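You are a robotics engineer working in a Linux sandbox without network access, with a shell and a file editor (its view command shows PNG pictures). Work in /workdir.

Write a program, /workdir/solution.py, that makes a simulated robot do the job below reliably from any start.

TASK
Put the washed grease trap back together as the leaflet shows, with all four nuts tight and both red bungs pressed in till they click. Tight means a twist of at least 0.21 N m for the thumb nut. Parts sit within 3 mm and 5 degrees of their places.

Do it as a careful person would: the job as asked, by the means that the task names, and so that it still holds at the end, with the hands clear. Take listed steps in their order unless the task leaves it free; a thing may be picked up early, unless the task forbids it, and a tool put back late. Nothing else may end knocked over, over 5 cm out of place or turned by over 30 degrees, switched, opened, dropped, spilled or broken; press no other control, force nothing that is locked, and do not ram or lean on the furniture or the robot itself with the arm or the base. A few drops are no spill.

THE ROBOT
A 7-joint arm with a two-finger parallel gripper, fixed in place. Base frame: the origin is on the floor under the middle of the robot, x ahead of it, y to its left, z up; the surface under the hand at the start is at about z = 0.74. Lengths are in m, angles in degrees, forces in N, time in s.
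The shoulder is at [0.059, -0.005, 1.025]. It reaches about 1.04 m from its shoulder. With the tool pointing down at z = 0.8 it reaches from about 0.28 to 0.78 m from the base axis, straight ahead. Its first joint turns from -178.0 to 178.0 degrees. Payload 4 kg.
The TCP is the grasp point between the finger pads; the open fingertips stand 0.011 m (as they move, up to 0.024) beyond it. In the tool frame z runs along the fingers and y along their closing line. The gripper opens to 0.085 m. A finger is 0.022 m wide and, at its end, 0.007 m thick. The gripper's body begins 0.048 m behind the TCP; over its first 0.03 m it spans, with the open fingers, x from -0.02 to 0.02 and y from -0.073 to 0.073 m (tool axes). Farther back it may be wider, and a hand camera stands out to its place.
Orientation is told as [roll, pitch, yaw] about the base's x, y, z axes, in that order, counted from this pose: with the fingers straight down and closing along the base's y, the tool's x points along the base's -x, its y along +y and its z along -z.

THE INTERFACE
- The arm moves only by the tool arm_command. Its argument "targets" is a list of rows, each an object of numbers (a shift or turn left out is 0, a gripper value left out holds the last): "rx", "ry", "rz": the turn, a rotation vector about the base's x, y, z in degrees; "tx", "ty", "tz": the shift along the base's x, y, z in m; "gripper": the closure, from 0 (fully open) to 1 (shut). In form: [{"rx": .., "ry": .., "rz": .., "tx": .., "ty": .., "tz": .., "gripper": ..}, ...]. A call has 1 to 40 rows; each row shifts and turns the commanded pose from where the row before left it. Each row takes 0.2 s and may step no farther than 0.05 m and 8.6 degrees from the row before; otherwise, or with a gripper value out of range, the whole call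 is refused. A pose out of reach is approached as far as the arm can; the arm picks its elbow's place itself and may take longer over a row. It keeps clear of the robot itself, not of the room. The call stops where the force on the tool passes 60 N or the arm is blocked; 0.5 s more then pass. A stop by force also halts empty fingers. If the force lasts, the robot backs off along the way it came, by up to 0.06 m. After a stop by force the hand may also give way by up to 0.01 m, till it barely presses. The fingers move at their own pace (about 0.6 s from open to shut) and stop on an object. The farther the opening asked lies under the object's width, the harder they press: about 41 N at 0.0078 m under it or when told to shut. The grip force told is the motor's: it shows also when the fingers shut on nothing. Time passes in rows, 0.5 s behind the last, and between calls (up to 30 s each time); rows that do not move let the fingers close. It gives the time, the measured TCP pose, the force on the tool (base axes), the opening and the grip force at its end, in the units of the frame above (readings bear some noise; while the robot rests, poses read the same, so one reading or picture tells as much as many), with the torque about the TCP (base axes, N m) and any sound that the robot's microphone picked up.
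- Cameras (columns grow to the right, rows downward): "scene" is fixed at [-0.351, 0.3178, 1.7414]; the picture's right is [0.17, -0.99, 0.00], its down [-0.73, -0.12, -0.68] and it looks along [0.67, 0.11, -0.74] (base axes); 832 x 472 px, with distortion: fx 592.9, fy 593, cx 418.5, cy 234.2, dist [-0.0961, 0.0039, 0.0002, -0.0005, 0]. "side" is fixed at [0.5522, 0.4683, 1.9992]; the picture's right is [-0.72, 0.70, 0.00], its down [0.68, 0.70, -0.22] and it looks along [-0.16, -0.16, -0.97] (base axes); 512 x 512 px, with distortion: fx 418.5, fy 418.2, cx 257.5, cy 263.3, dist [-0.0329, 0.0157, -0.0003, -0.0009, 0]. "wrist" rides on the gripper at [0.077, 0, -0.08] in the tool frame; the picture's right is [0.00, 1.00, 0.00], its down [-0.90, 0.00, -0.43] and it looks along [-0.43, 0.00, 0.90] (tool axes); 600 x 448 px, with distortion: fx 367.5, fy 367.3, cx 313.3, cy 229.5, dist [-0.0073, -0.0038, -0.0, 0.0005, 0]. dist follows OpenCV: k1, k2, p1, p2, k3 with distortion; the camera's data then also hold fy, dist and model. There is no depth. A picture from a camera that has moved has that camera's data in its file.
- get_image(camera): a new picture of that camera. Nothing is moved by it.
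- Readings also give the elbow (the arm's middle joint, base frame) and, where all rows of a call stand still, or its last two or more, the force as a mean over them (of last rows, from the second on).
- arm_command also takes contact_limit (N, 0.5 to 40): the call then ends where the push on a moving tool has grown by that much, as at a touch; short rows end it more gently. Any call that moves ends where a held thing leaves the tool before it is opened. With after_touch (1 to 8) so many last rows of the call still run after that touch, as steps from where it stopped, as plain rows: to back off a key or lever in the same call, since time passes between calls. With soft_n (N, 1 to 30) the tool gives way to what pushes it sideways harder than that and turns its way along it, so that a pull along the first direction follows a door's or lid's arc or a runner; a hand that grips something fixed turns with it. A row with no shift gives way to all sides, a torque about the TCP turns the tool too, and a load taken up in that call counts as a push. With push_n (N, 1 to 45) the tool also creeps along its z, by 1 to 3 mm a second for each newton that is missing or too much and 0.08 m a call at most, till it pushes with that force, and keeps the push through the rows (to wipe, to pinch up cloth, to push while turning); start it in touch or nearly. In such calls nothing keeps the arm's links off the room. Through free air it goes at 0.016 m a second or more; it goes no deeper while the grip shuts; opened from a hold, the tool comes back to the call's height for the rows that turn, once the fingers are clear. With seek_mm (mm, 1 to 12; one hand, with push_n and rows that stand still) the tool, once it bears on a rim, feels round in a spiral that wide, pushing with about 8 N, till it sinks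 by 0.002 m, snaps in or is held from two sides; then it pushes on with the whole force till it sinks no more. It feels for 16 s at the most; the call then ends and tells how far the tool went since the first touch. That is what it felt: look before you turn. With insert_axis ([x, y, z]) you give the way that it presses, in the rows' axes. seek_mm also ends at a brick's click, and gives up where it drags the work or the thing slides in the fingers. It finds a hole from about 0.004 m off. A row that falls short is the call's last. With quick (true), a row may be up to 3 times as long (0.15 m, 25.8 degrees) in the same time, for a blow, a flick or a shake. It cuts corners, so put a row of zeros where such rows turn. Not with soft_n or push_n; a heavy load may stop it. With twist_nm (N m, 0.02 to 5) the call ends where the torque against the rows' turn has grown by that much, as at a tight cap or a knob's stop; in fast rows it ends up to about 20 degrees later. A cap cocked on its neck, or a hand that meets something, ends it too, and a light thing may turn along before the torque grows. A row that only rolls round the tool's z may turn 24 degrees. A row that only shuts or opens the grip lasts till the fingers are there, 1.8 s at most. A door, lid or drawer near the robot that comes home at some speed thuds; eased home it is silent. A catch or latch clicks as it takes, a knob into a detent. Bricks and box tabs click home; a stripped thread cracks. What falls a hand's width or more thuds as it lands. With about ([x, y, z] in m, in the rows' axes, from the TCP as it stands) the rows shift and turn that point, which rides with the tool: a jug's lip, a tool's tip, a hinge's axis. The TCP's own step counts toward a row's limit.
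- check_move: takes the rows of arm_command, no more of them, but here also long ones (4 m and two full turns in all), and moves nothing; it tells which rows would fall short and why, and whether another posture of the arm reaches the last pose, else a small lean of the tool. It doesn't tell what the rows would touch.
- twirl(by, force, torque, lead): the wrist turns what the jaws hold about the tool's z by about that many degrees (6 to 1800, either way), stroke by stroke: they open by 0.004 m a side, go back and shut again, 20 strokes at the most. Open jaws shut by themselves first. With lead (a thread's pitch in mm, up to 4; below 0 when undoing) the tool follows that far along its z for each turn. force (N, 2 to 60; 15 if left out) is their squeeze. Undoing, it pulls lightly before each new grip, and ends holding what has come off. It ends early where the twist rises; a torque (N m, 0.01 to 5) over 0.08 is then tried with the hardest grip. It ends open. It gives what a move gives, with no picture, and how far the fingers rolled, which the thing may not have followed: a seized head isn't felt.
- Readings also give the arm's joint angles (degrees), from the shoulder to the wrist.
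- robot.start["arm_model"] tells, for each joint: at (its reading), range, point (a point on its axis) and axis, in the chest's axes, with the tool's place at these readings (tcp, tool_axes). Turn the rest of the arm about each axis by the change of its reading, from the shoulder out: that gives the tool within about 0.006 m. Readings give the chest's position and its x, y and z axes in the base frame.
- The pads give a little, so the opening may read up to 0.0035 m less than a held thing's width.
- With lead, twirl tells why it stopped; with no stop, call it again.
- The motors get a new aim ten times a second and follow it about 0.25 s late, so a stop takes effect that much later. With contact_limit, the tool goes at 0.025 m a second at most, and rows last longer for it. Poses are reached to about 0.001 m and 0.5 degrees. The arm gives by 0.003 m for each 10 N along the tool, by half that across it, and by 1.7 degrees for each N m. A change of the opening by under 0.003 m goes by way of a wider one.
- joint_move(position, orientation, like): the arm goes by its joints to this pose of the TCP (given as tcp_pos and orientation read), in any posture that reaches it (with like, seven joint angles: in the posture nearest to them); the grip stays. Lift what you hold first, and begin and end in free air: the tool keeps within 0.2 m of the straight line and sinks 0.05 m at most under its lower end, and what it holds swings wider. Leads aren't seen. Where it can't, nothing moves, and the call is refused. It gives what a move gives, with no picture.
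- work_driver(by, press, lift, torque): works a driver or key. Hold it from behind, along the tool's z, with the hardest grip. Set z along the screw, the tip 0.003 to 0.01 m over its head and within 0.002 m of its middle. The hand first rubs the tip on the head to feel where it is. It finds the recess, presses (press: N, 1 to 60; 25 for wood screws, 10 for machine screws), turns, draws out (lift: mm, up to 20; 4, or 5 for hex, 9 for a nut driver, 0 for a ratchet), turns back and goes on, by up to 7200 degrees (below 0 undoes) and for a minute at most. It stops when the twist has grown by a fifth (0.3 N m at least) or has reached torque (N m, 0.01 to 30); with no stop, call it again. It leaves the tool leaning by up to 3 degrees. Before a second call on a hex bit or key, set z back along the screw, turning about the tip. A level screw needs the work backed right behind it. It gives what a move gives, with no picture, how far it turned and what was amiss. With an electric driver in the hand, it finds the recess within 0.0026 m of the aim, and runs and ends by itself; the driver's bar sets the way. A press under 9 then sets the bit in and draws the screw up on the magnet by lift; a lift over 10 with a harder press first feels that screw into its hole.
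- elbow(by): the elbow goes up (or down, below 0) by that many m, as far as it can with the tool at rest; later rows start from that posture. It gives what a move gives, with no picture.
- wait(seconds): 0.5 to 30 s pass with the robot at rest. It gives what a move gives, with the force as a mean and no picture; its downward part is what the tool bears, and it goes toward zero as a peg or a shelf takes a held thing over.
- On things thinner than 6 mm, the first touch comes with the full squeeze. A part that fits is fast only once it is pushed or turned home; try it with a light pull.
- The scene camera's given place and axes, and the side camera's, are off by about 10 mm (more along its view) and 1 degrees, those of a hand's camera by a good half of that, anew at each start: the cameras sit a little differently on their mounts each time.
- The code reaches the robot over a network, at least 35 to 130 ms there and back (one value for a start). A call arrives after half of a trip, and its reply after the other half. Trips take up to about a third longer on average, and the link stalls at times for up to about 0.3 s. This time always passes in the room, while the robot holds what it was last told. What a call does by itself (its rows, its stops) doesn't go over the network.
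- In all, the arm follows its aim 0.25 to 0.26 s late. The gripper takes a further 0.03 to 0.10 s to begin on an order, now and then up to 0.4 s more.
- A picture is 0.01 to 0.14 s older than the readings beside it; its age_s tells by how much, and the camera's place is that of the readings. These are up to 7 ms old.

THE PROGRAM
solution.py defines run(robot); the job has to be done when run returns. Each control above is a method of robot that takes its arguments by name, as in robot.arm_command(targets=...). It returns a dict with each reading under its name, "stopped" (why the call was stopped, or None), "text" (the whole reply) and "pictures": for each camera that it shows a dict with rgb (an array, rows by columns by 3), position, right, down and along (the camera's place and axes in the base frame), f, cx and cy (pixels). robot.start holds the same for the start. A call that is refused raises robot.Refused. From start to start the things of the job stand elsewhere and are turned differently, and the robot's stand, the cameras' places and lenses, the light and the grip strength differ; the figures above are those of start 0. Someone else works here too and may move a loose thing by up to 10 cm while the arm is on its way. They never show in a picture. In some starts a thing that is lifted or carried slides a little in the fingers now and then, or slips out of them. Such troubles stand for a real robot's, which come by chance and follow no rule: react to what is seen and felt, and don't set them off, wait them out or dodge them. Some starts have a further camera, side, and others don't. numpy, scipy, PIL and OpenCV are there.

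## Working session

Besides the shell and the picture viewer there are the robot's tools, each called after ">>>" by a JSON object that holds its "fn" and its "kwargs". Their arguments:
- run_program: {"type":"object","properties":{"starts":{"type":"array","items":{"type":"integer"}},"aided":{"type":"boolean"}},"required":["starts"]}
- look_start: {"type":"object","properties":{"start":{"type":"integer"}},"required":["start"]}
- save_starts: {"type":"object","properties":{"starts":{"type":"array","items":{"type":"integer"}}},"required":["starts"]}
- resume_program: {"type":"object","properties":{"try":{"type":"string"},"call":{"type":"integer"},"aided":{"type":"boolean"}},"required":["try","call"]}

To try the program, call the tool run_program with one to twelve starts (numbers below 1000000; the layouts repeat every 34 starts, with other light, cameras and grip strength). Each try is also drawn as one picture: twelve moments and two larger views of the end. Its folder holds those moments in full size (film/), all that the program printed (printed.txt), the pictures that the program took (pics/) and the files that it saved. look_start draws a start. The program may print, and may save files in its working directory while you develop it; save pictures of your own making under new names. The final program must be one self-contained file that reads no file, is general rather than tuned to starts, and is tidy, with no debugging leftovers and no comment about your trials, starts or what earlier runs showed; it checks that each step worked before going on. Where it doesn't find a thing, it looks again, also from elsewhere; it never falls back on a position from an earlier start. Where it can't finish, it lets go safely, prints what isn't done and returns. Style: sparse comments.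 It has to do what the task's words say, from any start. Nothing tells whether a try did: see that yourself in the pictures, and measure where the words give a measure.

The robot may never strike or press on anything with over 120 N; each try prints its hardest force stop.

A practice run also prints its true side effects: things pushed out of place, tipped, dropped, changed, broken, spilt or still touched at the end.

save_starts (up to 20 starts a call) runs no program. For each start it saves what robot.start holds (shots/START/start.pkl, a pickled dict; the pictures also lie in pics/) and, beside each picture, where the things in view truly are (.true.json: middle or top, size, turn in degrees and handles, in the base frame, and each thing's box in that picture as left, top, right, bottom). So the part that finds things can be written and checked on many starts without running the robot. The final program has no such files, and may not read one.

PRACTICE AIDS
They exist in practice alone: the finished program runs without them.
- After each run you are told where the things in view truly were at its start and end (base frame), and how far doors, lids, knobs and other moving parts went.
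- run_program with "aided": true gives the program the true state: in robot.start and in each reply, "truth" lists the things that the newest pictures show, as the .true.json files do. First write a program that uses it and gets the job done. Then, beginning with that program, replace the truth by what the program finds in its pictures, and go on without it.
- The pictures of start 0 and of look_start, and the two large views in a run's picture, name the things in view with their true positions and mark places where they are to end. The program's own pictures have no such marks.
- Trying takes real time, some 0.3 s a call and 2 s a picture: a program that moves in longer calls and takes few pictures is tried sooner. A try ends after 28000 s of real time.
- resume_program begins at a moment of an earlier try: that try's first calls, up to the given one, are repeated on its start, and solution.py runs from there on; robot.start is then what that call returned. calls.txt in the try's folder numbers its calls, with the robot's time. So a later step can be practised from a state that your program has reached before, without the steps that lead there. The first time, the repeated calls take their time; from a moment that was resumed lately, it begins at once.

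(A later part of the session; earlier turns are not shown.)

View /workdir/runs/041_start147/film.png

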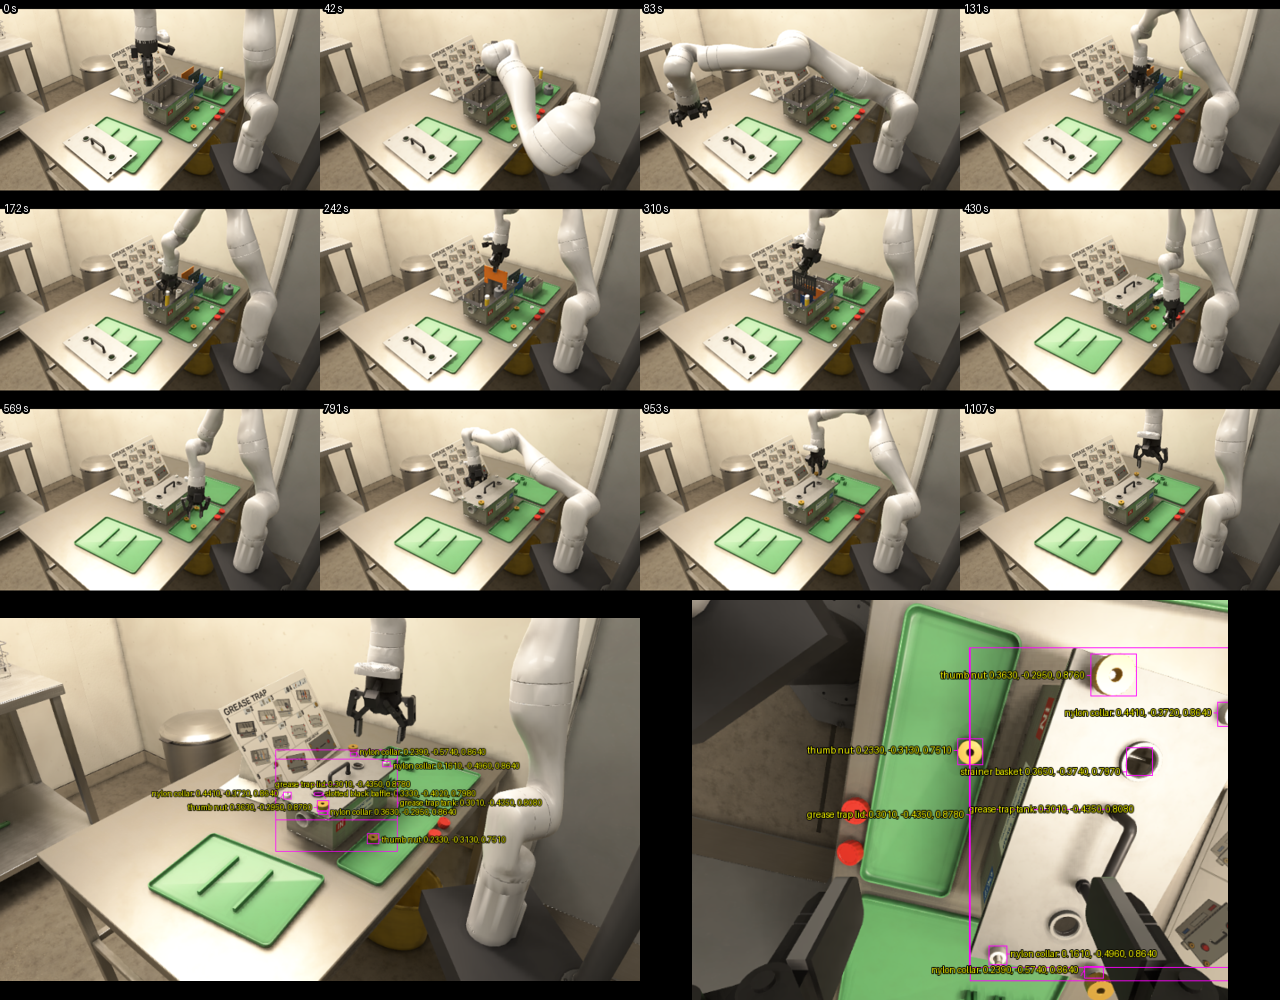

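```bash
cd /workdir && cat src/f_hand.py
```

```text
# ---------------------------------------------------------------- ways to hold the parts

TILTS = (0, -8, 8, -16, 16, -24, 24, -32, 32, -40, 40, -48, -56)
SPARES = (18 * MM, 7 * MM)
LET_GO = 5 * MM
SQUEEZE = 9 * MM
HOME = 2.5 * MM


def leaning(tilt):
    return abs(tilt) * (0.2 if tilt > 0 else 0.12)


class Hold:
    """Where the pads meet a part (mm): its width there, the band of heights that bears and the fingertips' heights."""

    def __init__(self, width, band, tips, yaw=0, slides=(0,), rolls=(0,)):
        self.width, self.band, self.tips = width * MM, np.array(band) * MM, np.array(tips) * MM
        self.yaw, self.slides, self.rolls = yaw, np.array(slides) * MM, rolls

    def grasp(self, tilt, tip, slide=0.0, roll=0.0):
        """The tool's pose in the part's frame, with the bearing patch of the pads on the part's axis."""
        axes = tool_axes(0, tilt, roll)
        pad = apply(axes, grid(np.linspace(-11, 11, 12) * MM, [0], tip_length(self.width) - np.arange(37) * MM))
        lift = tip - pad[:, 2].min()
        patch = pad[(pad[:, 2] + lift >= self.band[0]) & (pad[:, 2] + lift <= self.band[1])].mean(0)
        return turn(Z * self.yaw) @ shift((slide - patch[0], -patch[1], lift)) @ axes

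    def weakness(self, grasp):
        """The cost of bearing on only a short length of a round part, allowing for a miss of 2 mm."""
        x, _, z = apply(inverse(grasp), grid((-2 * MM, 2 * MM), [0], np.arange(*self.band, 0.25 * MM))).T
        bite = 0.25 * ((np.abs(x) < 11 * MM) & (z < tip_length(self.width))).reshape(2, -1).sum(1).min()
        return 5 * max(0.0, 7 - bite) if bite >= 3 else np.inf


PLATE_SLIDES, SMALL_SLIDES = (0, -20, 20, -40, 40), (0, -3, 3, -6, 6)
HOLDS = {
    STANDPIPE: Hold(31.7, (30, 66), (40, 48)),
    CARTRIDGE: Hold(25, (72, 88), (66,)),
    BELL: Hold(15.6, (44, 66), (46.5,)),
    ORANGE: Hold(4, (0, 102), (74, 82), 90, PLATE_SLIDES),
    BLUE: Hold(4, (0, 102), (82, 88), 90),
    BLACK: Hold(4, (78, 102), (82, 88), 90, PLATE_SLIDES),
    BASKET: Hold(5.8, (94, 100), (80,), 90, rolls=(0, -15, 15, -30, 30)),
    LID: Hold(9.4, (34, 43), (20,), rolls=(0, -15, 15, -30, 30)),
    COLLAR: Hold(17.5, (0, 9), (1.3,), slides=SMALL_SLIDES),
    NUT: Hold(27.5, (4, 15), (1.8, 5, 9), slides=SMALL_SLIDES),
    BUNG: Hold(31.3, (9, 21), (8.5, 11, 15), slides=SMALL_SLIDES),
}
SQUAT = (COLLAR, NUT, BUNG)
FALLEN_HOLDS = {**HOLDS, BELL: Hold(54.6, (4, 44), ()), CARTRIDGE: Hold(24.2, (2, 82), ()),
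                STANDPIPE: Hold(31.7, (2, 66), ())}
SELF_RIGHTING = {COLLAR: 35, NUT: 30, BUNG: 22, BELL: 18}
FALLEN = 20


@functools.lru_cache(None)
def grasps_for(shape, angle):
    """Grasps for an upright part, or to set a fallen one down tipped by an angle; each with its cost, in order."""
    if angle is None:
        hold = HOLDS[shape]
        grasps = [(leaning(tilt) + 0.2 * abs(roll) + (0.6 * abs(slide) + tip - hold.tips[0]) / MM,
                   hold.grasp(tilt, tip, slide, roll))
                  for tilt, tip, slide, roll in grid(TILTS, hold.tips, hold.slides, hold.rolls)]
    else:
        hold = FALLEN_HOLDS[shape]
        highest, tip = max(hold.band.mean(), hold.band[1] - 0.016), tip_length(hold.width)
        grasps = [(leaning(tilt) + 0.6 * abs(x) + 0.3 * (12 - depth) + 300 * (highest - height),
                   shift(Z * height) @ turn(-Y * angle) @ tool_axes(0, tilt) @ shift((x * MM, 0, depth * MM - tip)))
                  for tilt, x, depth, height in grid(TILTS, (0, -4, 4, -8, 8)[:5 if shape in SQUAT else 1],
                                                     (1, 3, 5, 8, 12), np.arange(highest, hold.band[0], -0.01))]
        room = clearance([grasp for _, grasp in grasps], hand_balls(hold.width + 4 * MM), [Thing(shape, np.eye(4))])
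        grasps = itertools.compress(grasps, room > 0)
    grasps = [(cost + (0 if shape.period else hold.weakness(grasp)), grasp) for cost, grasp in grasps]
    return sorted((pair for pair in grasps if np.isfinite(pair[0])), key=first)


@functools.lru_cache(None)
def spins(shape):
    return np.array([turn(Z * yaw) for yaw in range(0, 360, shape.period or 10)])


def crowding(room):
    return np.where(room > 0, 30 * ramp(room, 8 * MM, 0) ** 2 + 3 * ramp(room, 0.02, 0), np.inf)


class Seat:
    """Where a part belongs (mm, in its base's frame) and at which heights above that it may catch on the way down."""

    def __init__(self, shape, base, x, y, z, gates, mark=None, angle=None):
        self.shape, self.base, self.mark, self.angle = shape, base, mark, angle
        self.hold = (HOLDS if angle is None else FALLEN_HOLDS)[shape]
        self.rests = spins(shape) if angle is None else spins(shape)[::2] @ resting(shape, angle)
        self.local, self.gates = shift(np.array([x, y, z]) * MM), np.array(gates) * MM

    @property
    def pose(self):
        return self.base.pose @ self.local

    @property
    def targets(self):
        return self.pose @ self.rests

    @property
    def hover(self):
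        return self.gates[0] + 12 * MM

    @property
    def perches(self):
        return [apply(self.pose, Z * height) for height in (0, *self.gates)]

    def miss(self, thing):
        return thing.place - self.pose[:3, 3]


Plan = collections.namedtuple("Plan", "cost thing pose seat grasp opening drag", defaults=(np.inf, *[None] * 6))


def nudges_for(seat):
    """Small shifts to try, nearest first, where a part catches on its way in."""
    if seat.shape in (ORANGE, BLUE, BLACK):
        steps = [(x, y, yaw) for size in (1, 2) for x, y, yaw in
                 size * np.array([(0, 1.8, 0), (0, -1.8, 0), (2, 0, 0), (-2, 0, 0), (0, 0, 1.5), (0, 0, -1.5)])]
    else:
        size = 1.2 if seat.mark or seat.shape is LID else 2
        steps = [*circle(6) * size, *circle(12) * 2 * size]
        if seat.shape is LID:
            steps[6:6] = [(*step[:2], yaw) for step in (0 * X, *circle(4) * size) for yaw in (-0.5, 0.5)]
    return seat.pose @ [stand(x * MM, y * MM, 0, yaw) for x, y, yaw in [0 * X, *steps]] @ inverse(seat.pose)


# ---------------------------------------------------------------- picking and placing

class Hand:
    def __init__(self, scene):
        self.scene, self.arm = scene, scene.arm
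        self.shape = self.hold = self.grip = self.trace = self.origin = self.dropped = None
        self.misses, self.tank_eased = [], 0.0

    def costs(self, poses, heights, balls, things, lenience=MM, lift=raised):
        """How awkward it is to come down to each tool pose; infinite where it cannot be done."""
        top = lift(poses, max(heights))
        cost = self.scene.strain(poses, 5 * lenience) + self.arm.strain(top, 0.045) / 2
        cost += np.maximum(norm(self.arm.wrist(top)) - FARTHEST, 0) / lenience
        fine = np.isfinite(cost)
        if fine.any():
            path = np.concatenate([lift(poses[fine], height) for height in heights])
            cost[fine] += crowding(clearance(path, balls, things, 0.02).reshape(len(heights), -1).min(0))
        return cost

    def distrust(self, poses):
        """The cost of being like a grasp that has just failed."""
        return sum(12 * ramp(norm(poses[:, :3, 0] - miss[:3, 0]) + 20 * norm(poses[:, :3, 3] - miss[:3, 3]), 0.9, 0.2)
                   for miss in self.misses)

    def placing_costs(self, seat, grasp, lenience=MM):
        poses = seat.targets @ grasp
        balls = hand_balls(seat.hold.width + 2 * LET_GO * (seat.shape is NUT))
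        heights = np.linspace(0, seat.hover, int(seat.hover / 0.03) + 2)
        cost = self.costs(poses, heights, balls, self.scene.things(), lenience + 1.5 * MM * bool(seat.shape.period))
        if seat.shape is NUT and seat.mark:
            room = np.array([turning_room(cost, index) for index in range(len(cost))])
            cost = np.where(room >= 50, 1500 / (np.minimum(room, 240) + 1), np.inf)
        return poses, cost

    def plan_move(self, thing, seat, toll, best):
        """The best grasp both to take a thing and to seat it, if with the toll that beats the best plan so far."""
        width, others, twins = seat.hold.width, self.scene.things(thing), thing.pose @ spins(thing.shape)
        if thing.shape in REVERSIBLE and seat.angle is not None:
            twins = np.vstack([twins, twins @ reversal(thing.shape)])
        for oddness, grasp in grasps_for(thing.shape, seat.angle):
            rise = twins[:, 2] @ grasp
            fine = (rise[:, 2] < -0.45) & (np.abs(rise[:, 1]) < 0.6)
            fine &= rise[:, 3] + rise[:, 2] * tip_length(width) - np.abs(rise[:, 0]) * 0.01 > thing.bottom
            poses, skew, placing = twins[fine], 20 * np.abs(rise[fine, 1]) * (not thing.shape.period), None
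            for extra, spare in zip((0, 4), SPARES):
                base = toll + oddness + extra + (placing or 0)
                if base >= best.cost or not len(poses):
                    break
                balls = np.vstack([hand_balls(width + spare), hand_balls(width)])
                cost = self.costs(poses @ grasp, (0, 0.012, 0.035, 0.06), balls, others, MM, drawn_back)
                cost += base + skew + self.distrust(poses @ grasp)
                if cost.min() < best.cost and placing is None:
                    placing = self.placing_costs(seat, grasp)[1].min()
                    cost += placing
                if cost.min() < best.cost:
                    best = Plan(cost.min(), thing, poses[cost.argmin()], seat, grasp, width + spare)
        return best

    def rightable(self, seat, others):
        """For each way to lay a part on a spot, whether the hand then has room to lean toward its top."""
        poses = np.array([shift(apply(target, Z * seat.hold.band.mean())) @ tool_axes(heading(target[:, 2]), -45)
                          for target in seat.targets]) @ shift(-Z * 0.02)
        return self.costs(poses, (0, 0.06), hand_balls(seat.hold.width + SPARES[0]), others) < 12

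    def plan_detour(self, thing, toll, best):
        """A move to a free spot, on which a fallen part is also turned toward upright."""
        angles = [None]
        if slant(thing.pose) > FALLEN:
            angles = {0, SELF_RIGHTING.get(thing.shape, 0), 90, 132 if thing.shape is BELL else 180}
            angles = sorted({wrap(side * angle) for angle in angles for side in (1, -1)
                             if angle < slant(thing.pose) + 30}, key=abs)
        for angle, spot in itertools.product(angles, self.free_spots(thing)):
            seat = Seat(thing.shape, spot, 0, 0, 0, [20], angle=angle)
            if abs(angle or 0) == 90:
                seat.rests = seat.rests[self.rightable(seat, self.scene.things(thing))]
            if len(seat.rests):
                best = self.plan_move(thing, seat, toll + 10 + 0.7 * abs(angle or 0), best)
        return best

    def drag_steps(self, thing):
        """The steps by which a part is free to slide, those toward the most room first."""
        others, steps, table = self.scene.things(thing), circle(16) * 0.022, inverse(self.scene.bench.pose)
        paths = thing.middle + steps[:, None] * np.linspace(0, 1, 6)[:, None]
        low, high = (np.min([other.distance(paths + Z * rise, thing.bottom + 2 * MM + rise) for other in others], 0)
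                     for rise in (0, 0.05))
        radius = thing.shape.solids[:, 3].max()
        free = low.min(1) > np.minimum(low[:, 0] - MM, radius)
        free &= apply(table, paths[:, -1])[:, 0] > radius + 5 * MM
        room = np.minimum(low[:, -1], 0.035) + 0.5 * np.minimum(high[:, -1], 0.08)
        return steps[free][np.argsort(-room[free])]

    def plan_drag(self, thing, seat, toll, best):
        """A slide of a small part into the open, under the fingertips, after which it can be taken."""
        others, top = self.scene.things(thing), np.r_[thing.middle[:2], thing.spans()[1].max()]
        for step in self.drag_steps(thing)[:4:3]:
            moved = Thing(thing.shape, shift(step) @ thing.pose)
            after = self.plan_detour(moved, toll + 12, self.plan_move(moved, seat, 12, Plan(best.cost)))
            pose = self.fingertip_pose(top + step * 0.12, others, step) if after.thing or not best.thing else None
            if pose is not None:
                best = Plan(min(after.cost, 500), thing, grasp=pose, drag=step)
        return best

    def plan(self, parts, seat, drags=0):
        """The next move toward getting one of the parts onto the seat; empty if there is none."""
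        best, toll = Plan(), np.inf
        for oddness, grasp in grasps_for(seat.shape, None):
            if oddness < toll:
                toll = min(toll, oddness + self.placing_costs(seat, grasp)[1].min())
        for thing in parts:
            if slant(thing.pose) < FALLEN or thing.shape.period:
                best = self.plan_move(thing, seat, 0, best)
        for thing in parts:
            if best.cost > toll + 10 and not thing.shape.period:
                best = self.plan_detour(thing, toll, best)
            if best.cost > toll + 12 + 10 * drags and thing.shape in SQUAT:
                best = self.plan_drag(thing, seat, toll, best)
        return best

    def fingertip_pose(self, point, others, step=0 * X):
        """The tool's pose with the shut fingers on a point, from where it can also move on by a step."""
        options, balls = [], hand_balls(0.0)
        for tilt in TILTS:
            end = np.array([0.01 * np.sign(tilt), 0, tip_length(0.0)])
            poses = shift(point) @ spins(BUNG) @ tool_axes(0, tilt) @ shift(-end)
            cost = sum(self.costs(shift(move) @ poses, (3 * MM, 0.03), balls, others) for move in (0 * X, step))
            options.append((cost.min() + 2 * leaning(tilt), poses[cost.argmin()]))
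        cost, pose = min(options, key=first)
        return pose if np.isfinite(cost) else None

    def drag(self, pose, step):
        arm = self.arm
        self.scene.travel(raised(pose, 0.03), 0.0)
        if not arm.settle(raised(pose, 4 * MM)) and arm.feel(raised(pose, -6 * MM), 2.5):
            arm.follow([], rest=3, push_n=4)
            arm.follow([shift(step) @ arm.aim], step=3 * MM, push_n=4)
        self.back_off(0.06)

    def make_room(self, thing):
        """Eases the tank a little away from a part that lies close to its side; false where that is no help."""
        arm, scene, tank = self.arm, self.scene, self.scene.tank.pose
        x, y, z = apply(inverse(tank), thing.middle)
        length = min(0.035, 0.04 - self.tank_eased)
        if abs(x) > 0.19 or not 0.076 < abs(y) < 0.18 or z > 0.05 or length < 5 * MM:
            return False
        way = -np.sign(y) * tank[:3, 1]
        pose = self.fingertip_pose(apply(tank, (x / 2, 0, 0.1)) - way * 0.11, scene.things())
        if pose is None:
            return False
        scene.travel(raised(pose, 0.04), 0.0)
        if not arm.feel(pose, 4) and arm.feel(shift(way * 0.03) @ pose, 3):
            touch = arm.pose
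            for _ in range(16):
                gone = (arm.pose - touch)[:3, 3]
                if gone @ way < length and norm(arm.force) < 45:
                    arm.follow([shift(way * 4 * MM + Z * (0.5 * MM * arm.force[2] - gone[2] / 2)) @ arm.aim], rest=1)
            log("NOTE tank eased", arm.force)  #DBG
        arm.follow([pose, raised(pose, 0.06)])
        scene.find_tank_again()
        self.tank_eased += max(8 * MM, norm(scene.tank.place - tank[:3, 3]))
        scene.find_again(thing)
        return True

    def pick(self, plan):
        """Takes a thing; false if it turns out not to be where it was."""
        arm, scene, thing, grasp, opening = self.arm, self.scene, plan.thing, plan.grasp, plan.opening
        thing.pose, width = plan.pose, plan.seat.hold.width
        scene.travel(drawn_back(thing.pose @ grasp, 0.06), opening)
        views = []
        for height in (0.03, 0, 0):
            views.append(scene.look())
            seen = scene.refine(thing, views)
            if not seen or norm(seen.middle - thing.middle) > 5 * MM:
                return self.back_off(0.07)
            thing.pose = seen.pose
            if height and thing.shape in SQUAT:
                scene.track_trays(views, (14, 8, 4))
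                if clearance([thing.pose @ grasp], hand_balls(opening), scene.trays())[0] < 0:
                    return self.back_off(0.07)
            goal = drawn_back(thing.pose @ grasp, height)
            if norm(goal[:3, 3] - arm.pose[:3, 3]) > 0.7 * MM and arm.feel(goal, 4, 2):
                if arm.pose[2, 3] > goal[2, 3] + 1.5 * MM:
                    return self.back_off(0.07)
        arm.set_gap(max(0.0, width - SQUEEZE))
        if abs(arm.gap - width) > 2.5 * MM:
            arm.set_gap(opening)
            return self.back_off(0.07)
        scene.loose.remove(thing)
        self.shape, self.hold = thing.shape, plan.seat.hold
        self.carry(self.squeezed(thing, inverse(grasp)))
        self.origin, self.trace = self.held(), traced(self.held(), scene.look())
        log("grip", arm.gap / MM, arm.reading["grip_force"], len(self.trace.edges), self.held())  #DBG
        if arm.feel(raised(arm.aim, 0.012), 9, 0) or (thing.shape in SQUAT and arm.bears(2.2)):
            arm.follow([self.tool_for(self.origin.pose)])
            raise Stuck("it is stuck")
        arm.follow([raised(arm.aim, 0.04)], step=0.015)
        return True

    def carry(self, grip):
        arm, balls, self.grip = self.arm, self.shape.balls, grip
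        arm.load, arm.foot = np.c_[apply(grip, balls[:, :3]), balls[:, 3]], grip[:3, 3]
        arm.least_gap = (self.hold.width + arm.asked_gap) / 2

    def squeezed(self, thing, planned):
        """The part's pose in the hand, once the pads have centred and squared it."""
        pinch = Z * self.hold.band[1]
        drift = apply(inverse(self.arm.pose) @ thing.pose, pinch) - apply(planned, pinch)
        rock = turn_between(planned, inverse(self.arm.pose) @ thing.pose)
        return shift(drift * (1, 0, 1)) @ swing(apply(planned, pinch), rock * Y) @ planned

    def back_off(self, height):
        self.arm.follow([(raised if self.shape else drawn_back)(self.arm.aim, height)], step=0.02, rest=2)
        return False

    def held(self):
        return Thing(self.shape, self.arm.pose @ self.grip)

    def tool_for(self, target, height=0.0):
        return raised(target, height) @ inverse(self.grip)

    def height_over(self, target):
        return self.held().place[2] - target[2, 3]

    def rises(self, target):
        """How high each point of the held part is over its place."""
        return apply(self.held().pose - target, self.shape.balls[:, :3])[:, 2]

    def check_grip(self, *guesses):
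        """Follows the part if it has slid between the pads or swung on its handle; returns the view."""
        view, held, hangs = self.scene.look(), self.held(), self.shape in (BASKET, LID)
        pinch, across = apply(view.tool, Z * (0.006 if hangs else 0.014)), view.tool[:3, 1]
        along = unit(np.cross(across, Z))
        up = np.cross(along, across)
        moves = freedom(pinch, (0.4, 0.3, 2), (1.2 if hangs else 0.3, 1, 0.3), np.c_[along, across, up])

        def tried(pose, size=1.0):
            return fit(Thing(self.trace, pose), [view], moves * size, (), (5, 3))

        best, score = _, still = tried(held.pose, np.array([0.3, 1, 0.06, 0.25 if hangs else 1, 0.1, 1]))
        slide, roll = (0 * X, 4 * along) if hangs else (2.5 * along, 0 * X)
        slid = [shift((slide * side - up * drop) * MM) @ swing(pinch, across * rock + roll * side) @ held.pose
                for drop, rock, side in grid((0, 2, -2, 4, 6, 8, 11, 14, 17, 20), (0, -4, 4, -9, 9), (0, -1, 1, -2, 2))]
        for seen, worth in map(tried, slid + [pose for pose in guesses if norm(pose[:3, 3] - held.place) < 0.024]):
            moved, turned = seen.place - held.place, norm(turn_between(held.pose, seen.pose))
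            worth -= 3 * norm(moved) + (0 if hangs else 0.008 * turned + 20 * abs(along @ moved))
            if worth > max(score + 0.01, still + 0.13, 0.3):
                best, score = seen, worth
        log("in hand", (best.place - held.place) / MM, slant(best.pose), still, score, held)  #DBG
        if score > still:
            self.carry(inverse(view.tool) @ best.pose)
            log("SLID", self.held())  #DBG
        return view

    def bring(self, seat):
        """Carries the held part over its seat; returns the pose that it is to end in."""
        scene = self.scene
        for _ in range(3):
            poses, cost = self.placing_costs(seat, inverse(self.grip), 1.8 * MM)
            if not np.isfinite(cost.min()):
                raise Failed("it cannot be put in place the way it is held")
            cost += [norm(turn_between(self.arm.aim, pose)) / 200 for pose in poses]
            over = raised(poses[cost.argmin()], seat.hover)
            scene.travel(self.aside(over) if seat.mark else over)
            view = self.check_grip()
            if seat.base is not scene.tank or self.shape is LID or scene.track_tank([view], [self.held()]):
                break
            log("TANK LOST")  #DBG
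            scene.find_tank_again()
        if seat.mark:
            self.aim_at_mark(seat, view)
        return seat.targets[cost.argmin()]

    def aside(self, pose):
        """A pose near by from which the camera sees past the held part to what is under it."""
        back, balls = unit(pose[:3, 0] * (-1, -1, 0)), np.vstack([hand_balls(self.arm.gap), self.arm.load])
        poses = [self.arm.drawn_in(shift((back * away + Z * rise) * MM) @ pose)
                 for rise, away in itertools.product((12, 25, 40), (35, 27, 19))]
        return poses[clearance(poses, balls, self.scene.things(), 5 * MM).argmax()]

    def aim_at_mark(self, seat, view):
        mark = Thing(seat.mark, seat.pose @ shift(-Z * (seat.mark.height if seat.mark is COLLAR else seat.local[2, 3])))
        seen, score = fit(mark, [view], freedom(mark.place, (0.8, 0.8, 0)), [self.held()], (7, 4, 3))
        log("mark", (seen.place - mark.place) / MM, score)  #DBG
        if score > 0.4:
            seat.local = inverse(seat.base.pose) @ shift(seen.place - mark.place) @ seat.pose

    def lower(self, target, seat, near):
        """Lets the part down until it bears, feeling about where it catches; returns the target as it was found."""
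        arm = self.arm
        for gate, floor in zip(seat.gates, [*(seat.gates[1:] + 7 * MM), -3 * MM]):
            if self.height_over(target) > gate + 3 * MM:
                arm.settle(self.tool_for(target, gate + 3 * MM))
            trials = iter(nudges_for(seat) @ target)
            for limit in (4, 8, 8, 8, 9):
                if not arm.feel(self.tool_for(target, floor), limit):
                    break
                if self.height_over(target) > near:
                    across = arm.pose[:3, 1]
                    self.check_grip(*(swing(target[:3, 3], across * rock) @ target for rock in range(-9, 10, 3)))
                if self.height_over(target) <= near:
                    return target
                log("caught at", self.height_over(target) / MM, self.rises(target).max() / MM, arm.force, self.held())  #DBG
                if not seat.mark and self.rises(target).max() > gate - 8 * MM:
                    target = self.peck(target, trials)
                elif self.height_over(target) > gate - 5 * MM and limit > 4:
                    target = self.seek(target)
        return target

    def seek(self, target):
        arm = self.arm
        arm.follow([], rest=3, push_n=8, seek_mm=4, insert_axis=[0, 0, -1])
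        arm.aim = raised(arm.aim, -2 * MM * (not arm.reading["stopped"]))
        arm.follow([raised(arm.aim, 2 * MM)])
        arm.relax()
        log("seek", (self.held().place - target[:3, 3]) / MM, arm.force, self.held())  #DBG
        arm.aim = arm.pose
        return shift((self.held().place - target[:3, 3]) * (1, 1, 0)) @ target

    def peck(self, target, trials):
        """Tries other targets until the part sinks; the lid stays cocked, so that its low end keeps its studs."""
        arm, rock = self.arm, turn_between(target, self.held().pose) * (1, 1, 0)
        cocked = swing(target[:3, 3], rock * (self.shape is LID))
        rises = self.rises(cocked @ target)
        height, lift = rises.max(), np.ptp(rises) + 3 * MM
        for trial in trials:
            arm.follow([raised(arm.aim, lift), self.tool_for(cocked @ trial, height + 3 * MM)], rest=2)
            arm.settle(self.tool_for(cocked @ trial, height + 2 * MM))
            arm.feel(self.tool_for(cocked @ trial, height - 4 * MM), 5)
            if self.height_over(target) < height - 2.5 * MM:
                log("pecked in", (trial[:3, 3] - target[:3, 3]) / MM, turn_between(target, trial))  #DBG
                return trial
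            lift = 3 * MM
        raise Failed("it does not go in")

    def release(self):
        self.dropped, self.shape = self.held(), None
        self.arm.unload()
        self.arm.set_gap(self.hold.width + LET_GO)
        return self.dropped

    def set_down(self, seat):
        self.arm.feel(self.tool_for(self.bring(seat), -0.01), 3)
        return self.release()

    def put_back(self):
        """Returns the held part to where it was taken from, or at least onto whatever is under it."""
        target = self.origin.pose
        try:
            if norm(self.held().place - self.origin.place) > 0.02:
                self.back_off(max(0.0, min(0.13, TABLE + 0.15 - self.held().bottom)))
                self.scene.travel(self.tool_for(target, 0.05))
                self.check_grip()
            self.lower(target, Seat(self.shape, self.origin, 0, 0, 0, [14]), 6 * MM)
        except Slipped:
            pass
        except Failed:
            self.arm.least_gap = -1.0
            self.arm.feel(raised(self.arm.aim, TABLE - self.held().bottom), 3)

    def free_spots(self, thing):
        """Clear spots on the table or the small tray where a part can be stood, each facing away from the robot."""
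        scene, others = self.scene, self.scene.things(thing)
        cells = apply(scene.bench.pose, grid(np.arange(0.08, 0.5, 0.02), np.arange(-0.5, 0.51, 0.02), [0.01]))
        low = np.min([other.distance(cells, TABLE + 6 * MM) for other in others], axis=0)
        low -= max(0.016, thing.shape.extent / 2)
        high = np.min([other.distance(cells + Z * 0.06, TABLE + 0.03) for other in others], axis=0)
        away = cells - self.arm.shoulder
        cost = np.abs(norm(away[:, :2]) - 0.48) - 2 * np.minimum(high, 0.14) - 4 * np.minimum(low, 0.03)
        for tray in scene.trays():
            if tray.shape is not TRAYS[-1]:
                low[tray.distance(cells - Z * 8 * MM) < 0] = 0
        spots = []
        for index in np.argsort(cost):
            if low[index] > 0.01 and len(spots) < 3 and all(norm(cells[index] - spot.place) > 0.1 for spot in spots):
                pose = stand(*cells[index, :2], scene.floor_under(cells[index]), heading(away[index]))
                spots.append(Thing(BENCH, pose))
        return spots


def turning_room(cost, index):
    """Degrees that the hand can turn clockwise from one of evenly spaced yaws."""
    clear = np.roll(cost, -index - 1)[::-1] < 25
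    return (np.argmin(np.r_[clear, False]) - 1) * 360 / len(cost)
```

```bash
cd /workdir && cat src/d_*.py; sed -n 288,500p src/e_scene.py
```

```text
# ---------------------------------------------------------------- reach and clearance

UPPER_ARM, FOREARM, HAND = 0.421, 0.314, 0.3095
NEAREST, FARTHEST, CRAMPED = 0.25, 0.731, 0.2
WIDE = 0.085
SIDE_STIFFNESS = 3000


@functools.lru_cache(256)
def hand_balls(gap):
    """The gripper, its camera and the wrist as balls: x, y, z in tool axes and a radius."""
    half, tip = gap / 2, tip_length(gap)
    finger = [(x, half + 0.0037, tip - z, 0.004) for x in (-0.0075, 0, 0.0075) for z in (0.0035, 0.009, 0.016, 0.027)]
    finger += [(x, half + y, tip - 0.0013, 0.0015) for x in (-0.0097, 0.0097) for y in (0.0013, 0.0057)]
    finger += [(0, half + 0.008, tip - 0.015, 0.006), (0, half + 0.01, tip - 0.028, 0.009)]
    for x in (-0.01, 0.01):
        joint, knuckle = np.array([x, half + 0.023, tip - 0.051, 0.01]), np.array([x, 0.058, -0.076, 0.013])
        finger += [(x, half + 0.009, tip - 0.045, 0.0095), (x, 0.045, -0.09, 0.016), *np.linspace(joint, knuckle, 4)]
    body = [(*point, 0.014) for point in circle(8) * 0.026 - Z * 0.078]
    body += [(0, 0, -0.104, 0.04), *[(0, 0, z, 0.048) for z in np.arange(-0.145, -0.34, -0.035)]]
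    body += [(0.083, 0, -0.088, 0.028), (0.06, 0, -0.115, 0.03), (0.05, 0, -0.2, 0.03)]
    body += [(-0.05, y, z, 0.014) for y in (-0.008, 0.008) for z in (-0.094, -0.107, -0.12)]
    body += [(0.055, y, -0.165, 0.03) for y in (-0.025, 0.025)]
    return np.vstack([finger, np.array(finger) * (1, -1, 1, 1), body])


def clearance(poses, balls, things, enough=0.03):
    """For each tool pose, the room between its balls and whatever rises above the lowest of them."""
    poses = np.asarray(poses)
    points = np.einsum("nij,bj->nbi", poses[:, :3, :3], balls[:, :3]) + poses[:, None, :3, 3]
    radii = np.broadcast_to(balls[:, 3], points.shape[:2])
    lowest = (points[..., 2] - radii).min()
    room = np.full(radii.shape, enough)
    low, high = points.min((0, 1)), points.max((0, 1))
    for thing in things:
        if norm(np.clip(thing.place, low, high) - thing.place) > thing.shape.extent + radii.max() + enough:
            continue
        near = norm(points - thing.place) < thing.shape.extent + radii + enough
        if near.any():
            room[near] = np.minimum(room[near], thing.distance(points[near], lowest) - radii[near])
    return room.min(1)


def drawn_back(poses, height):
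    """Tool poses lifted by a height without any move across the pads."""
    across, moved = poses[..., :3, 1], poses.copy()
    way = Z - across * across[..., 2:]
    moved[..., :3, 3] += way / np.maximum(way[..., 2:], 0.5) * height
    return moved


def lean_and_spin(pose):
    axis = np.cross(-Z, pose[:3, 2])
    lean = unit(axis) * np.degrees(np.arctan2(norm(axis), -pose[2, 2]))
    return lean, heading((turn(-lean) @ pose @ FINGERS_DOWN)[:, 0])


# ---------------------------------------------------------------- the arm

class Arm:
    def __init__(self, robot):
        self.robot, self.camera, self.heard = robot, Camera(), ""
        joints = robot.start["arm_model"]["point"]
        self.shoulder = np.add(robot.start["chest position"], [*joints[0][:2], joints[1][2]])
        self.note(robot.start)
        self.aim, self.asked_gap, self.facing = self.pose, self.gap, heading(self.wrist(self.pose))
        self.unload()

    def unload(self):
        self.load, self.foot, self.least_gap = np.zeros((0, 4)), np.zeros(3), -1.0

    def note(self, reading):
        self.reading, self.gap = reading, reading["finger_gap"]
        pose = shift(reading["tcp_pos"])
        pose[:3, :3] = Rotation.from_euler("xyz", reading["orientation"], degrees=True).as_matrix()
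        self.pose = pose @ FINGERS_DOWN
        self.force = np.array(reading.get("mean force", reading["wrist_force"]))
        self.heard += "".join(line for line in reading.get("text", "").splitlines() if line.startswith("heard"))

    def call(self, control, **arguments):
        try:
            return getattr(self.robot, control)(**arguments)
        except self.robot.Refused as refusal:
            self.aim = self.pose
            raise Failed(f"the robot refused {control} ({refusal})") from refusal

    def wrist(self, poses):
        return poses[..., :3, 3] - HAND * poses[..., :3, 2] - self.shoulder

    def posture(self, poses):
        """Stretch of the arm, bend of the wrist and angle of the last joint, with the elbow up."""
        wrist, across, along = self.wrist(poses), poses[..., :3, 1], poses[..., :3, 2]
        stretch, out = norm(wrist), unit(wrist)
        cosine = np.clip((stretch ** 2 + FOREARM ** 2 - UPPER_ARM ** 2) / (2 * stretch * FOREARM), -1, 1)[..., None]
        left = unit(np.cross(Z, out))
        forearm = out * cosine - np.cross(out, left) * np.sqrt(1 - cosine ** 2)
        hinge = unit(np.cross(along, forearm))
        bend = np.arccos(np.clip((forearm * along).sum(-1), -1, 1)) * np.sign(0.3 - (hinge * left).sum(-1))
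        roll = np.arctan2((np.cross(across, hinge) * along).sum(-1), (hinge * across).sum(-1))
        return stretch, np.degrees(bend), np.degrees(roll)

    def strain(self, poses, slack=0.0):
        """How near each pose takes the arm to its limits; infinite beyond them."""
        stretch, bend, roll = self.posture(np.asarray(poses))
        ahead = apply(turn(-Z * self.facing), self.wrist(np.asarray(poses)))
        cosine = np.clip((stretch ** 2 + UPPER_ARM ** 2 - FOREARM ** 2) / (2 * stretch * UPPER_ARM), -1, 1)
        upper_arm = np.degrees(np.arccos(ahead[..., 2] / stretch) - np.arccos(cosine))
        within = (stretch > NEAREST) & (stretch < FARTHEST + slack) & (bend > 15) & (bend < 110) & (np.abs(roll) < 172)
        within &= (norm(ahead[..., :2]) > CRAMPED) & (ahead[..., 0] > 0.03)
        strain = (roll / 140) ** 2 + 3 * (ramp(stretch, 0.7, 0.735) + ramp(stretch, 0.29, 0.25) + ramp(bend, 25, 15)
                                          + ramp(np.abs(roll), 150, 172) + ramp(upper_arm, 16, 6))
        return np.where(within, strain, np.inf)

    def leaned(self, pose):
        """The pose, leaned about the foot of what is held by the few degrees that bring it within reach."""
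        axis, pivot = unit(np.cross(self.wrist(pose), Z)), apply(pose, self.foot)
        for angle in np.arange(0, 8.1, 0.25):
            trial = swing(pivot, axis * angle) @ pose
            if norm(self.wrist(trial)) < FARTHEST + 0.5 * MM:
                break
        return trial

    def drawn_in(self, pose):
        """The pose, shifted level toward or away from the shoulder until the arm can stretch to it."""
        wrist = self.wrist(pose)
        level = np.sqrt(max(np.clip(norm(wrist), NEAREST, FARTHEST) ** 2 - wrist[2] ** 2, CRAMPED ** 2))
        return shift(np.r_[unit(wrist[:2]) * level - wrist[:2], 0]) @ pose

    def blend(self, start, end):
        """Closely spaced poses from start to end that turn the way the last joint allows."""
        (lean, spin), (end_lean, end_spin) = lean_and_spin(start), lean_and_spin(end)
        rolls = [self.posture(pose)[2] for pose in (start, end)]
        for index, pose in enumerate((start, end)):
            if norm(turn_between(pose, self.aim)) < 1:
                rolls[index] = self.reading["joint angles"][6] + wrap(rolls[index] - self.reading["joint angles"][6])
        rough = rolls[1] - rolls[0] + wrap(heading(self.wrist(end)) - heading(self.wrist(start)))
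        by, move = rough + wrap(end_spin - spin - rough), end[:3, 3] - start[:3, 3]
        count = int(max(norm(move) / 0.025, np.hypot(by, norm(end_lean - lean)) / 7.5)) + 1
        return [self.drawn_in(shift(start[:3, 3] + move * t) @ turn(lean + (end_lean - lean) * t)
                              @ turn(Z * (spin + by * t)) @ FINGERS_DOWN) for t in np.arange(1, count + 1) / count]

    def follow(self, poses, gap=None, rest=0, step=0.03, **limits):
        """Goes through the poses; returns why it stopped early, or None."""
        start, rows = self.aim, []
        for pose in map(self.leaned, poses):
            change = np.r_[pose[:3, 3] - self.aim[:3, 3], turn_between(self.aim, pose)]
            count = int(max(norm(change[:3]) / step, norm(change[3:]) / 8.4)) + 1
            rows += [dict(zip(("tx", "ty", "tz", "rx", "ry", "rz"), (change / count).tolist()))] * count
            start, self.aim = self.aim, pose
        rows += [{}] * rest
        if gap is not None and abs(gap - self.asked_gap) > 3.1 * MM:
            rows = [{**(rows or [{}])[0], "gripper": float(np.clip(1 - gap / WIDE, 0, 1))}] + rows[1:]
            self.asked_gap = gap
        for begin in range(0, len(rows), 40):
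            self.note(self.call("arm_command", targets=rows[begin:begin + 40], **limits))
            trace(self, rows[begin:begin + 40], limits)  #DBG
            stop, text = self.reading["stopped"], self.reading["text"]
            if "now the measured" in text or "push_n" in limits:
                self.aim = self.pose
            elif stop:
                line = self.aim[:3, 3] - start[:3, 3]
                share = (self.pose[:3, 3] - start[:3, 3]) @ line / (line @ line + 1e-12)
                twist = turn_between(start, self.aim) * np.clip(share, 0, 1)
                self.aim = shift(line * share) @ swing(start[:3, 3], twist) @ start
                self.trim(0)
            elif "out of reach" in text:
                far = norm((self.pose - self.aim)[:3, 3]) > 4 * MM or norm(turn_between(self.pose, self.aim)) > 3
                stop, self.aim = "it fell short" if far else None, self.pose
            if self.gap < self.least_gap:
                raise Slipped("it slipped out of the fingers")
            if stop:
                return stop
        if rest >= 2 and norm(self.force[:2]) < 1.5:
            self.trim(0.5)
        return None

    def trim(self, share):
        """Moves the kept idea of the commanded pose toward the measured one."""
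        foot = apply(self.aim, self.foot)
        miss, twist = apply(self.pose, self.foot) - foot, turn_between(self.aim, self.pose)
        if norm(miss) > 4 * MM or norm(twist) > 2:
            self.aim = self.pose
        else:
            self.aim = shift(miss * share) @ swing(foot, twist * share / 2) @ self.aim

    def feel(self, pose, limit=5, rest=1):
        """Goes to a pose gently; true if something is touched on the way."""
        return bool(self.follow([pose], rest=rest, contact_limit=limit))

    def settle(self, pose):
        """Goes to a pose gently and works off the joints' play; true if something is touched."""
        for _ in range(5):
            if self.feel(pose, 4, 2):
                return True
            miss = apply(self.pose, self.foot) - apply(pose, self.foot)
            if norm(miss[:2]) < 0.45 * MM or norm(self.force[:2]) > 1.5:
                break
            self.trim(0.5)
        return False

    def relax(self):
        """Gives way to a sideways push until it is gone."""
        for _ in range(5):
            self.rest()
            if norm(self.force[:2]) < 1.5:
                break
            self.follow([shift(self.force * (1, 1, 0) / SIDE_STIFFNESS) @ self.aim])

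    def set_gap(self, gap):
        self.follow([], gap)

    def rest(self):
        self.note(self.call("wait", seconds=0.5))

    def bears(self, weight):
        if -self.force[2] > weight - 1:
            self.rest()
        return -self.force[2] > weight

    def raise_elbow(self):
        if abs(self.reading["joint angles"][2]) > 45:
            self.note(self.call("elbow", by=0.3))
            self.trim(0.5)
        if abs(self.reading["joint angles"][2]) > 80 or self.reading["joint angles"][5] < -20:
            self.unwind()

    def unwind(self):
        """Brings the arm by its joints into a plain posture high over the table."""
        self.follow([self.drawn_in(raised(self.aim, max(0.0, 1.15 - self.aim[2, 3])))])
        if self.pose[2, 3] > (1.05 if len(self.load) else 1.0):
            home = apply(stand(*self.shoulder[:2], 1.15, self.facing), X * 0.42)
            orientation, posture = [0, 0, float(wrap(self.facing + 180))], [float(self.facing), 10, 0, 80, 0, 90, 0]
            self.note(self.call("joint_move", position=home.tolist(), orientation=orientation, like=posture))
            log("NOTE unwound", self.reading["joint angles"])  #DBG
            self.aim = self.pose

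    def look(self):
        view = View(self.call("get_image", camera="wrist")["pictures"]["wrist"], self.camera, self.pose, self.gap)
        keep(self, view)  #DBG
        return view


            self.spot_parts(PARTS, views, self.bench.pose @ shift(X * 0.32), (0.38, 0.66), FAIR)
            if not any(map(self.missing, PARTS)):
                return
            self.explore(cells, views)

    def likeliest(self, shape, poses, views, perches):
        """The best supported part among rough poses, favouring those that rest on a floor or a perch."""
        def footing(thing):
            floors = [perch[2] for perch in perches if norm(perch - thing.place) < 0.01]
            gap = np.abs(np.subtract([self.floor_under(thing.middle), *floors], thing.bottom)).min()
            return 1.0 if shape.period else 0.75 + 0.25 * ramp(gap, 3.5 * MM, 1.3 * MM)

        thing, score = (sift(shape, poses, views, self.things(), footing) + [(None, 0.0)])[0]
        if thing and shape in REVERSIBLE and slant(thing.pose) > 90:
            thing.pose = thing.pose @ reversal(shape)
        log("likeliest", shape.name, len(views), score, *((thing.middle, slant(thing.pose), thing) if thing else ()))  #DBG
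        return thing, score

    def examine(self, shape, spot, views, hunches, perches):
        """The round part that lies anyhow near a spot, as seen closely and from more sides while in doubt."""
        spot = np.r_[spot[:2], self.floor_under(spot)]
        points = spot + (circle(6) + Z) * shape.extent / 2
        views = [view for view in views if norm(view.pose[:3, 3] - spot) < 0.36
                 and view.shows(points, self.screens()).mean() > 0.8][-3:]
        for count, least in enumerate((SURE, FAIR, 0.38)):
            for _ in range(max(2 - len(views), min(count, 1))):
                self.explore(points, views, 0.2 + shape.extent / 2)
            if len(views) < 2:
                break
            poses = [*hunches, *tumbles(shape, views, spot, self.things())]
            thing, score = self.likeliest(shape, poses, views, perches)
            if score > least:
                return thing
            if score < 0.3:
                break
            hunches = [thing.pose]
        return None

    def suspects(self, shape, views, patch, half):
        """Spots on the table or the fitted lid where something unknown lies, the plainest first."""
        sweep, spots = Sweep(views, patch, half, 3 * MM, screens=self.things()), []
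        for height in (0, RIM * MM)[:1 + (self.top().shape is LID)]:
            spots += [(spot, weight) for spot, weight in sweep.strays(shape, height + 9 * MM)
                      if weight > 0.45 and spot[2] - self.floor_under(spot) < 0.02
                      and self.bench.distance(np.r_[spot[:2], TABLE - 0.02]) < 0]
        return [spot for spot, _ in sorted(spots, key=second, reverse=True)]

    def search(self, shape, cells, rounds, hunches=(), perches=()):
        """Looks over the cells from ever new sides; true once one more part of the shape is found."""
        local = apply(inverse(self.bench.pose), cells) * (1, 1, 0)
        patch, half = self.bench.pose @ shift((local.min(0) + local.max(0)) / 2), np.ptp(local, axis=0)[:2] / 2 + 0.2
        lifts = {0, *(height for _, height in self.floors()), *(perch[2] - TABLE for perch in perches)}
        views, tried = [], []
        for count in range(rounds):
            for _ in range(2):
                self.explore(cells, views, 0.25 + shape.extent / 2)
            if not views:
                break
            self.review(views)
            self.spot_parts([other for other in PARTS if other is not shape], views, patch, half, SURE)
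            sweep = self.sweep(shape.period, views, patch, half - 0.15 + shape.extent)
            poses = itertools.chain(hunches, *(sweep.best(shape, lift, 7) for lift in lifts))
            thing, score = self.likeliest(shape, poses, views, perches)
            if shape.period and score > (FAIR if count else SURE):
                self.loose.append(thing)
                return True
            spots = [] if shape.period else [(spot, []) for spot in self.suspects(shape, views, patch, half)]
            if not shape.period and score > 0.4:
                spots.insert(0, (thing.middle, [thing.pose]))
            for spot, poses in spots:
                if len(tried) < 3 * (count + 1) and all(norm(spot - old) > shape.extent / 2 + 0.01 for old in tried):
                    tried.append(spot)
                    log("examine", spot)  #DBG
                    thing = self.examine(shape, spot, views, poses, perches)
                    if thing:
                        self.loose.append(thing)
                        return True
        return False

    def find_again(self, thing, perches=()):
        """Forgets where a part was and looks for it near by."""
        log("find again", thing.shape.name)  #DBG
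        self.loose = [other for other in self.loose if other is not thing]
        cells = thing.middle + np.vstack([circle(3) * 0.01, circle(8) * 0.04, circle(8) * 0.1, circle(8) * 0.15])
        cells[:, 2] = [self.floor_under(cell + Z) + 0.015 for cell in cells]
        self.search(thing.shape, cells, 3, [thing.pose], perches)

    def track_trays(self, views, reaches):
        for tray in self.trays():
            others = self.things(tray)
            seen, score = fit(tray, views, freedom(tray.place, (3, 3, 0), Z), others, reaches)
            if score > max(0.5, support(tray, views, others) + 0.03):
                log("tray moved", (seen.place - tray.place) / MM, score)  #DBG
                tray.pose = seen.pose

    def review(self, views):
        """Brings the trays and the small loose parts up to date, forgetting those that are plainly gone."""
        for reaches in ((40, 24, 12, 6, 3), (8, 4, 3)):
            self.track_trays(views, reaches)
        for thing in list(self.loose):
            near = [view for view in views if norm(view.pose[:3, 3] - thing.middle) < 0.45]
            if not thing.shape.period and len(sights_of(thing, near, self.things(thing))) > 1:
                seen, score = fit(thing, near, freedom(thing.place, (3, 3, 0)), self.things(thing), (8, 4))
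                thing.pose = seen.pose
                if score < 0.33 or colour_share(thing, near, self.things(thing), 1.0) < 0.2:
                    log("NOTE gone", thing.shape.name, thing.place, score)  #DBG
                    self.loose.remove(thing)

    def refine(self, thing, views):
        """The thing as the views show it, standing on what is under it, or None if it is no longer there."""
        others, level = self.things(thing), np.delete(leeway(thing), 2, axis=1)
        seen, _ = fit(thing, views, leeway(thing) if thing.shape.period else level, others, (8, 4))
        drop = seen.bottom - self.floor_under(seen.middle)
        if thing.shape is not LID and abs(drop) < 3 * MM:
            seen, _ = fit(Thing(seen.shape, raised(seen.pose, -drop)), views, level, others)
        showing = [view for _, view, _ in sights_of(seen, views, others)]
        score = support(seen, showing[-1:], others) * (0.4 + 0.6 * colour_share(seen, views, others, 0.8))
        log("refine", thing.shape.name, (seen.place - thing.place) / MM, slant(seen.pose), score, seen)  #DBG
        return seen if score > (0.4 if len(views) == 1 and slant(seen.pose) < 20 else 0.3) else None

    def confirm(self, thing, views, needed=1):
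        """Whether a part sits at its pose, as judged from at least so many views."""
        for _ in range(4):
            seen, score = fit(thing, views, leeway(thing, 0.4), self.things())
            score *= 0.4 + 0.6 * colour_share(seen, views, self.things(), 0.8)
            log("CHECK", thing.shape.name, (seen.place - thing.place) / MM, slant(seen.pose), score, seen)  #DBG
            in_place = norm(seen.place - thing.place) < 2.8 * MM and slant(seen.pose) < 4
            if len(views) >= needed and score > 0.4 and in_place:
                return True
            self.explore(apply(thing.pose, thing.shape.edges[::4, :3]), views, 0.2 + thing.shape.extent)
        return False

    def move_tank(self, change):
        for thing in (self.tank, *self.mounted):
            thing.pose = change @ thing.pose

    def track_tank(self, views, screens=(), reaches=(8, 4, 3)):
        """Follows the tank if the views show that it has shifted; false if they do not show it where it was."""
        top = self.top()
        others = [*self.things(top), *screens]
        seen, score = fit(top, views, freedom(top.place, (2, 2, 0), (0, 0, 0.7)), others, reaches)
        change = seen.pose @ inverse(top.pose)
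        studs = apply(self.tank.pose, np.c_[STUDS, np.zeros(4)] * MM)
        moved = norm(apply(change, studs) - studs).max()
        log("track", (seen.place - top.place)[:2] / MM, moved / MM, score, support(top, views, others))  #DBG
        if score > 0.45 and moved > 1.3 * MM and score > support(top, views, others) + 0.04:
            self.move_tank(change)
        return score > 0.45

    def find_tank_again(self):
        top, views = self.top(), []
        rim = apply(self.tank.pose, grid((-0.2, 0, 0.2), (-0.1, 0.1), [RIM * MM]))
        for count in range(6):
            self.explore(rim, views, 0.33)
            if count and views:
                sweep = Sweep(views, top.pose, (0.33, 0.3), 2 * MM, 2)
                fits = [fit(Thing(top.shape, pose), views, freedom(pose[:3, 3], (4, 4, 0), 2 * Z), (), (8, 4, 3))
                        for pose in [top.pose, *sweep.best(top.shape, 0, 3, range(-60, 61, 2))]]
                seen, score = max(fits, key=second)
                log("tank again", (seen.place - top.place) / MM, [pair[1] for pair in fits])  #DBG
                if score > 0.64 - 0.04 * count:
                    return self.move_tank(seen.pose @ inverse(top.pose))
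        raise Failed("the tank is not to be seen")
```

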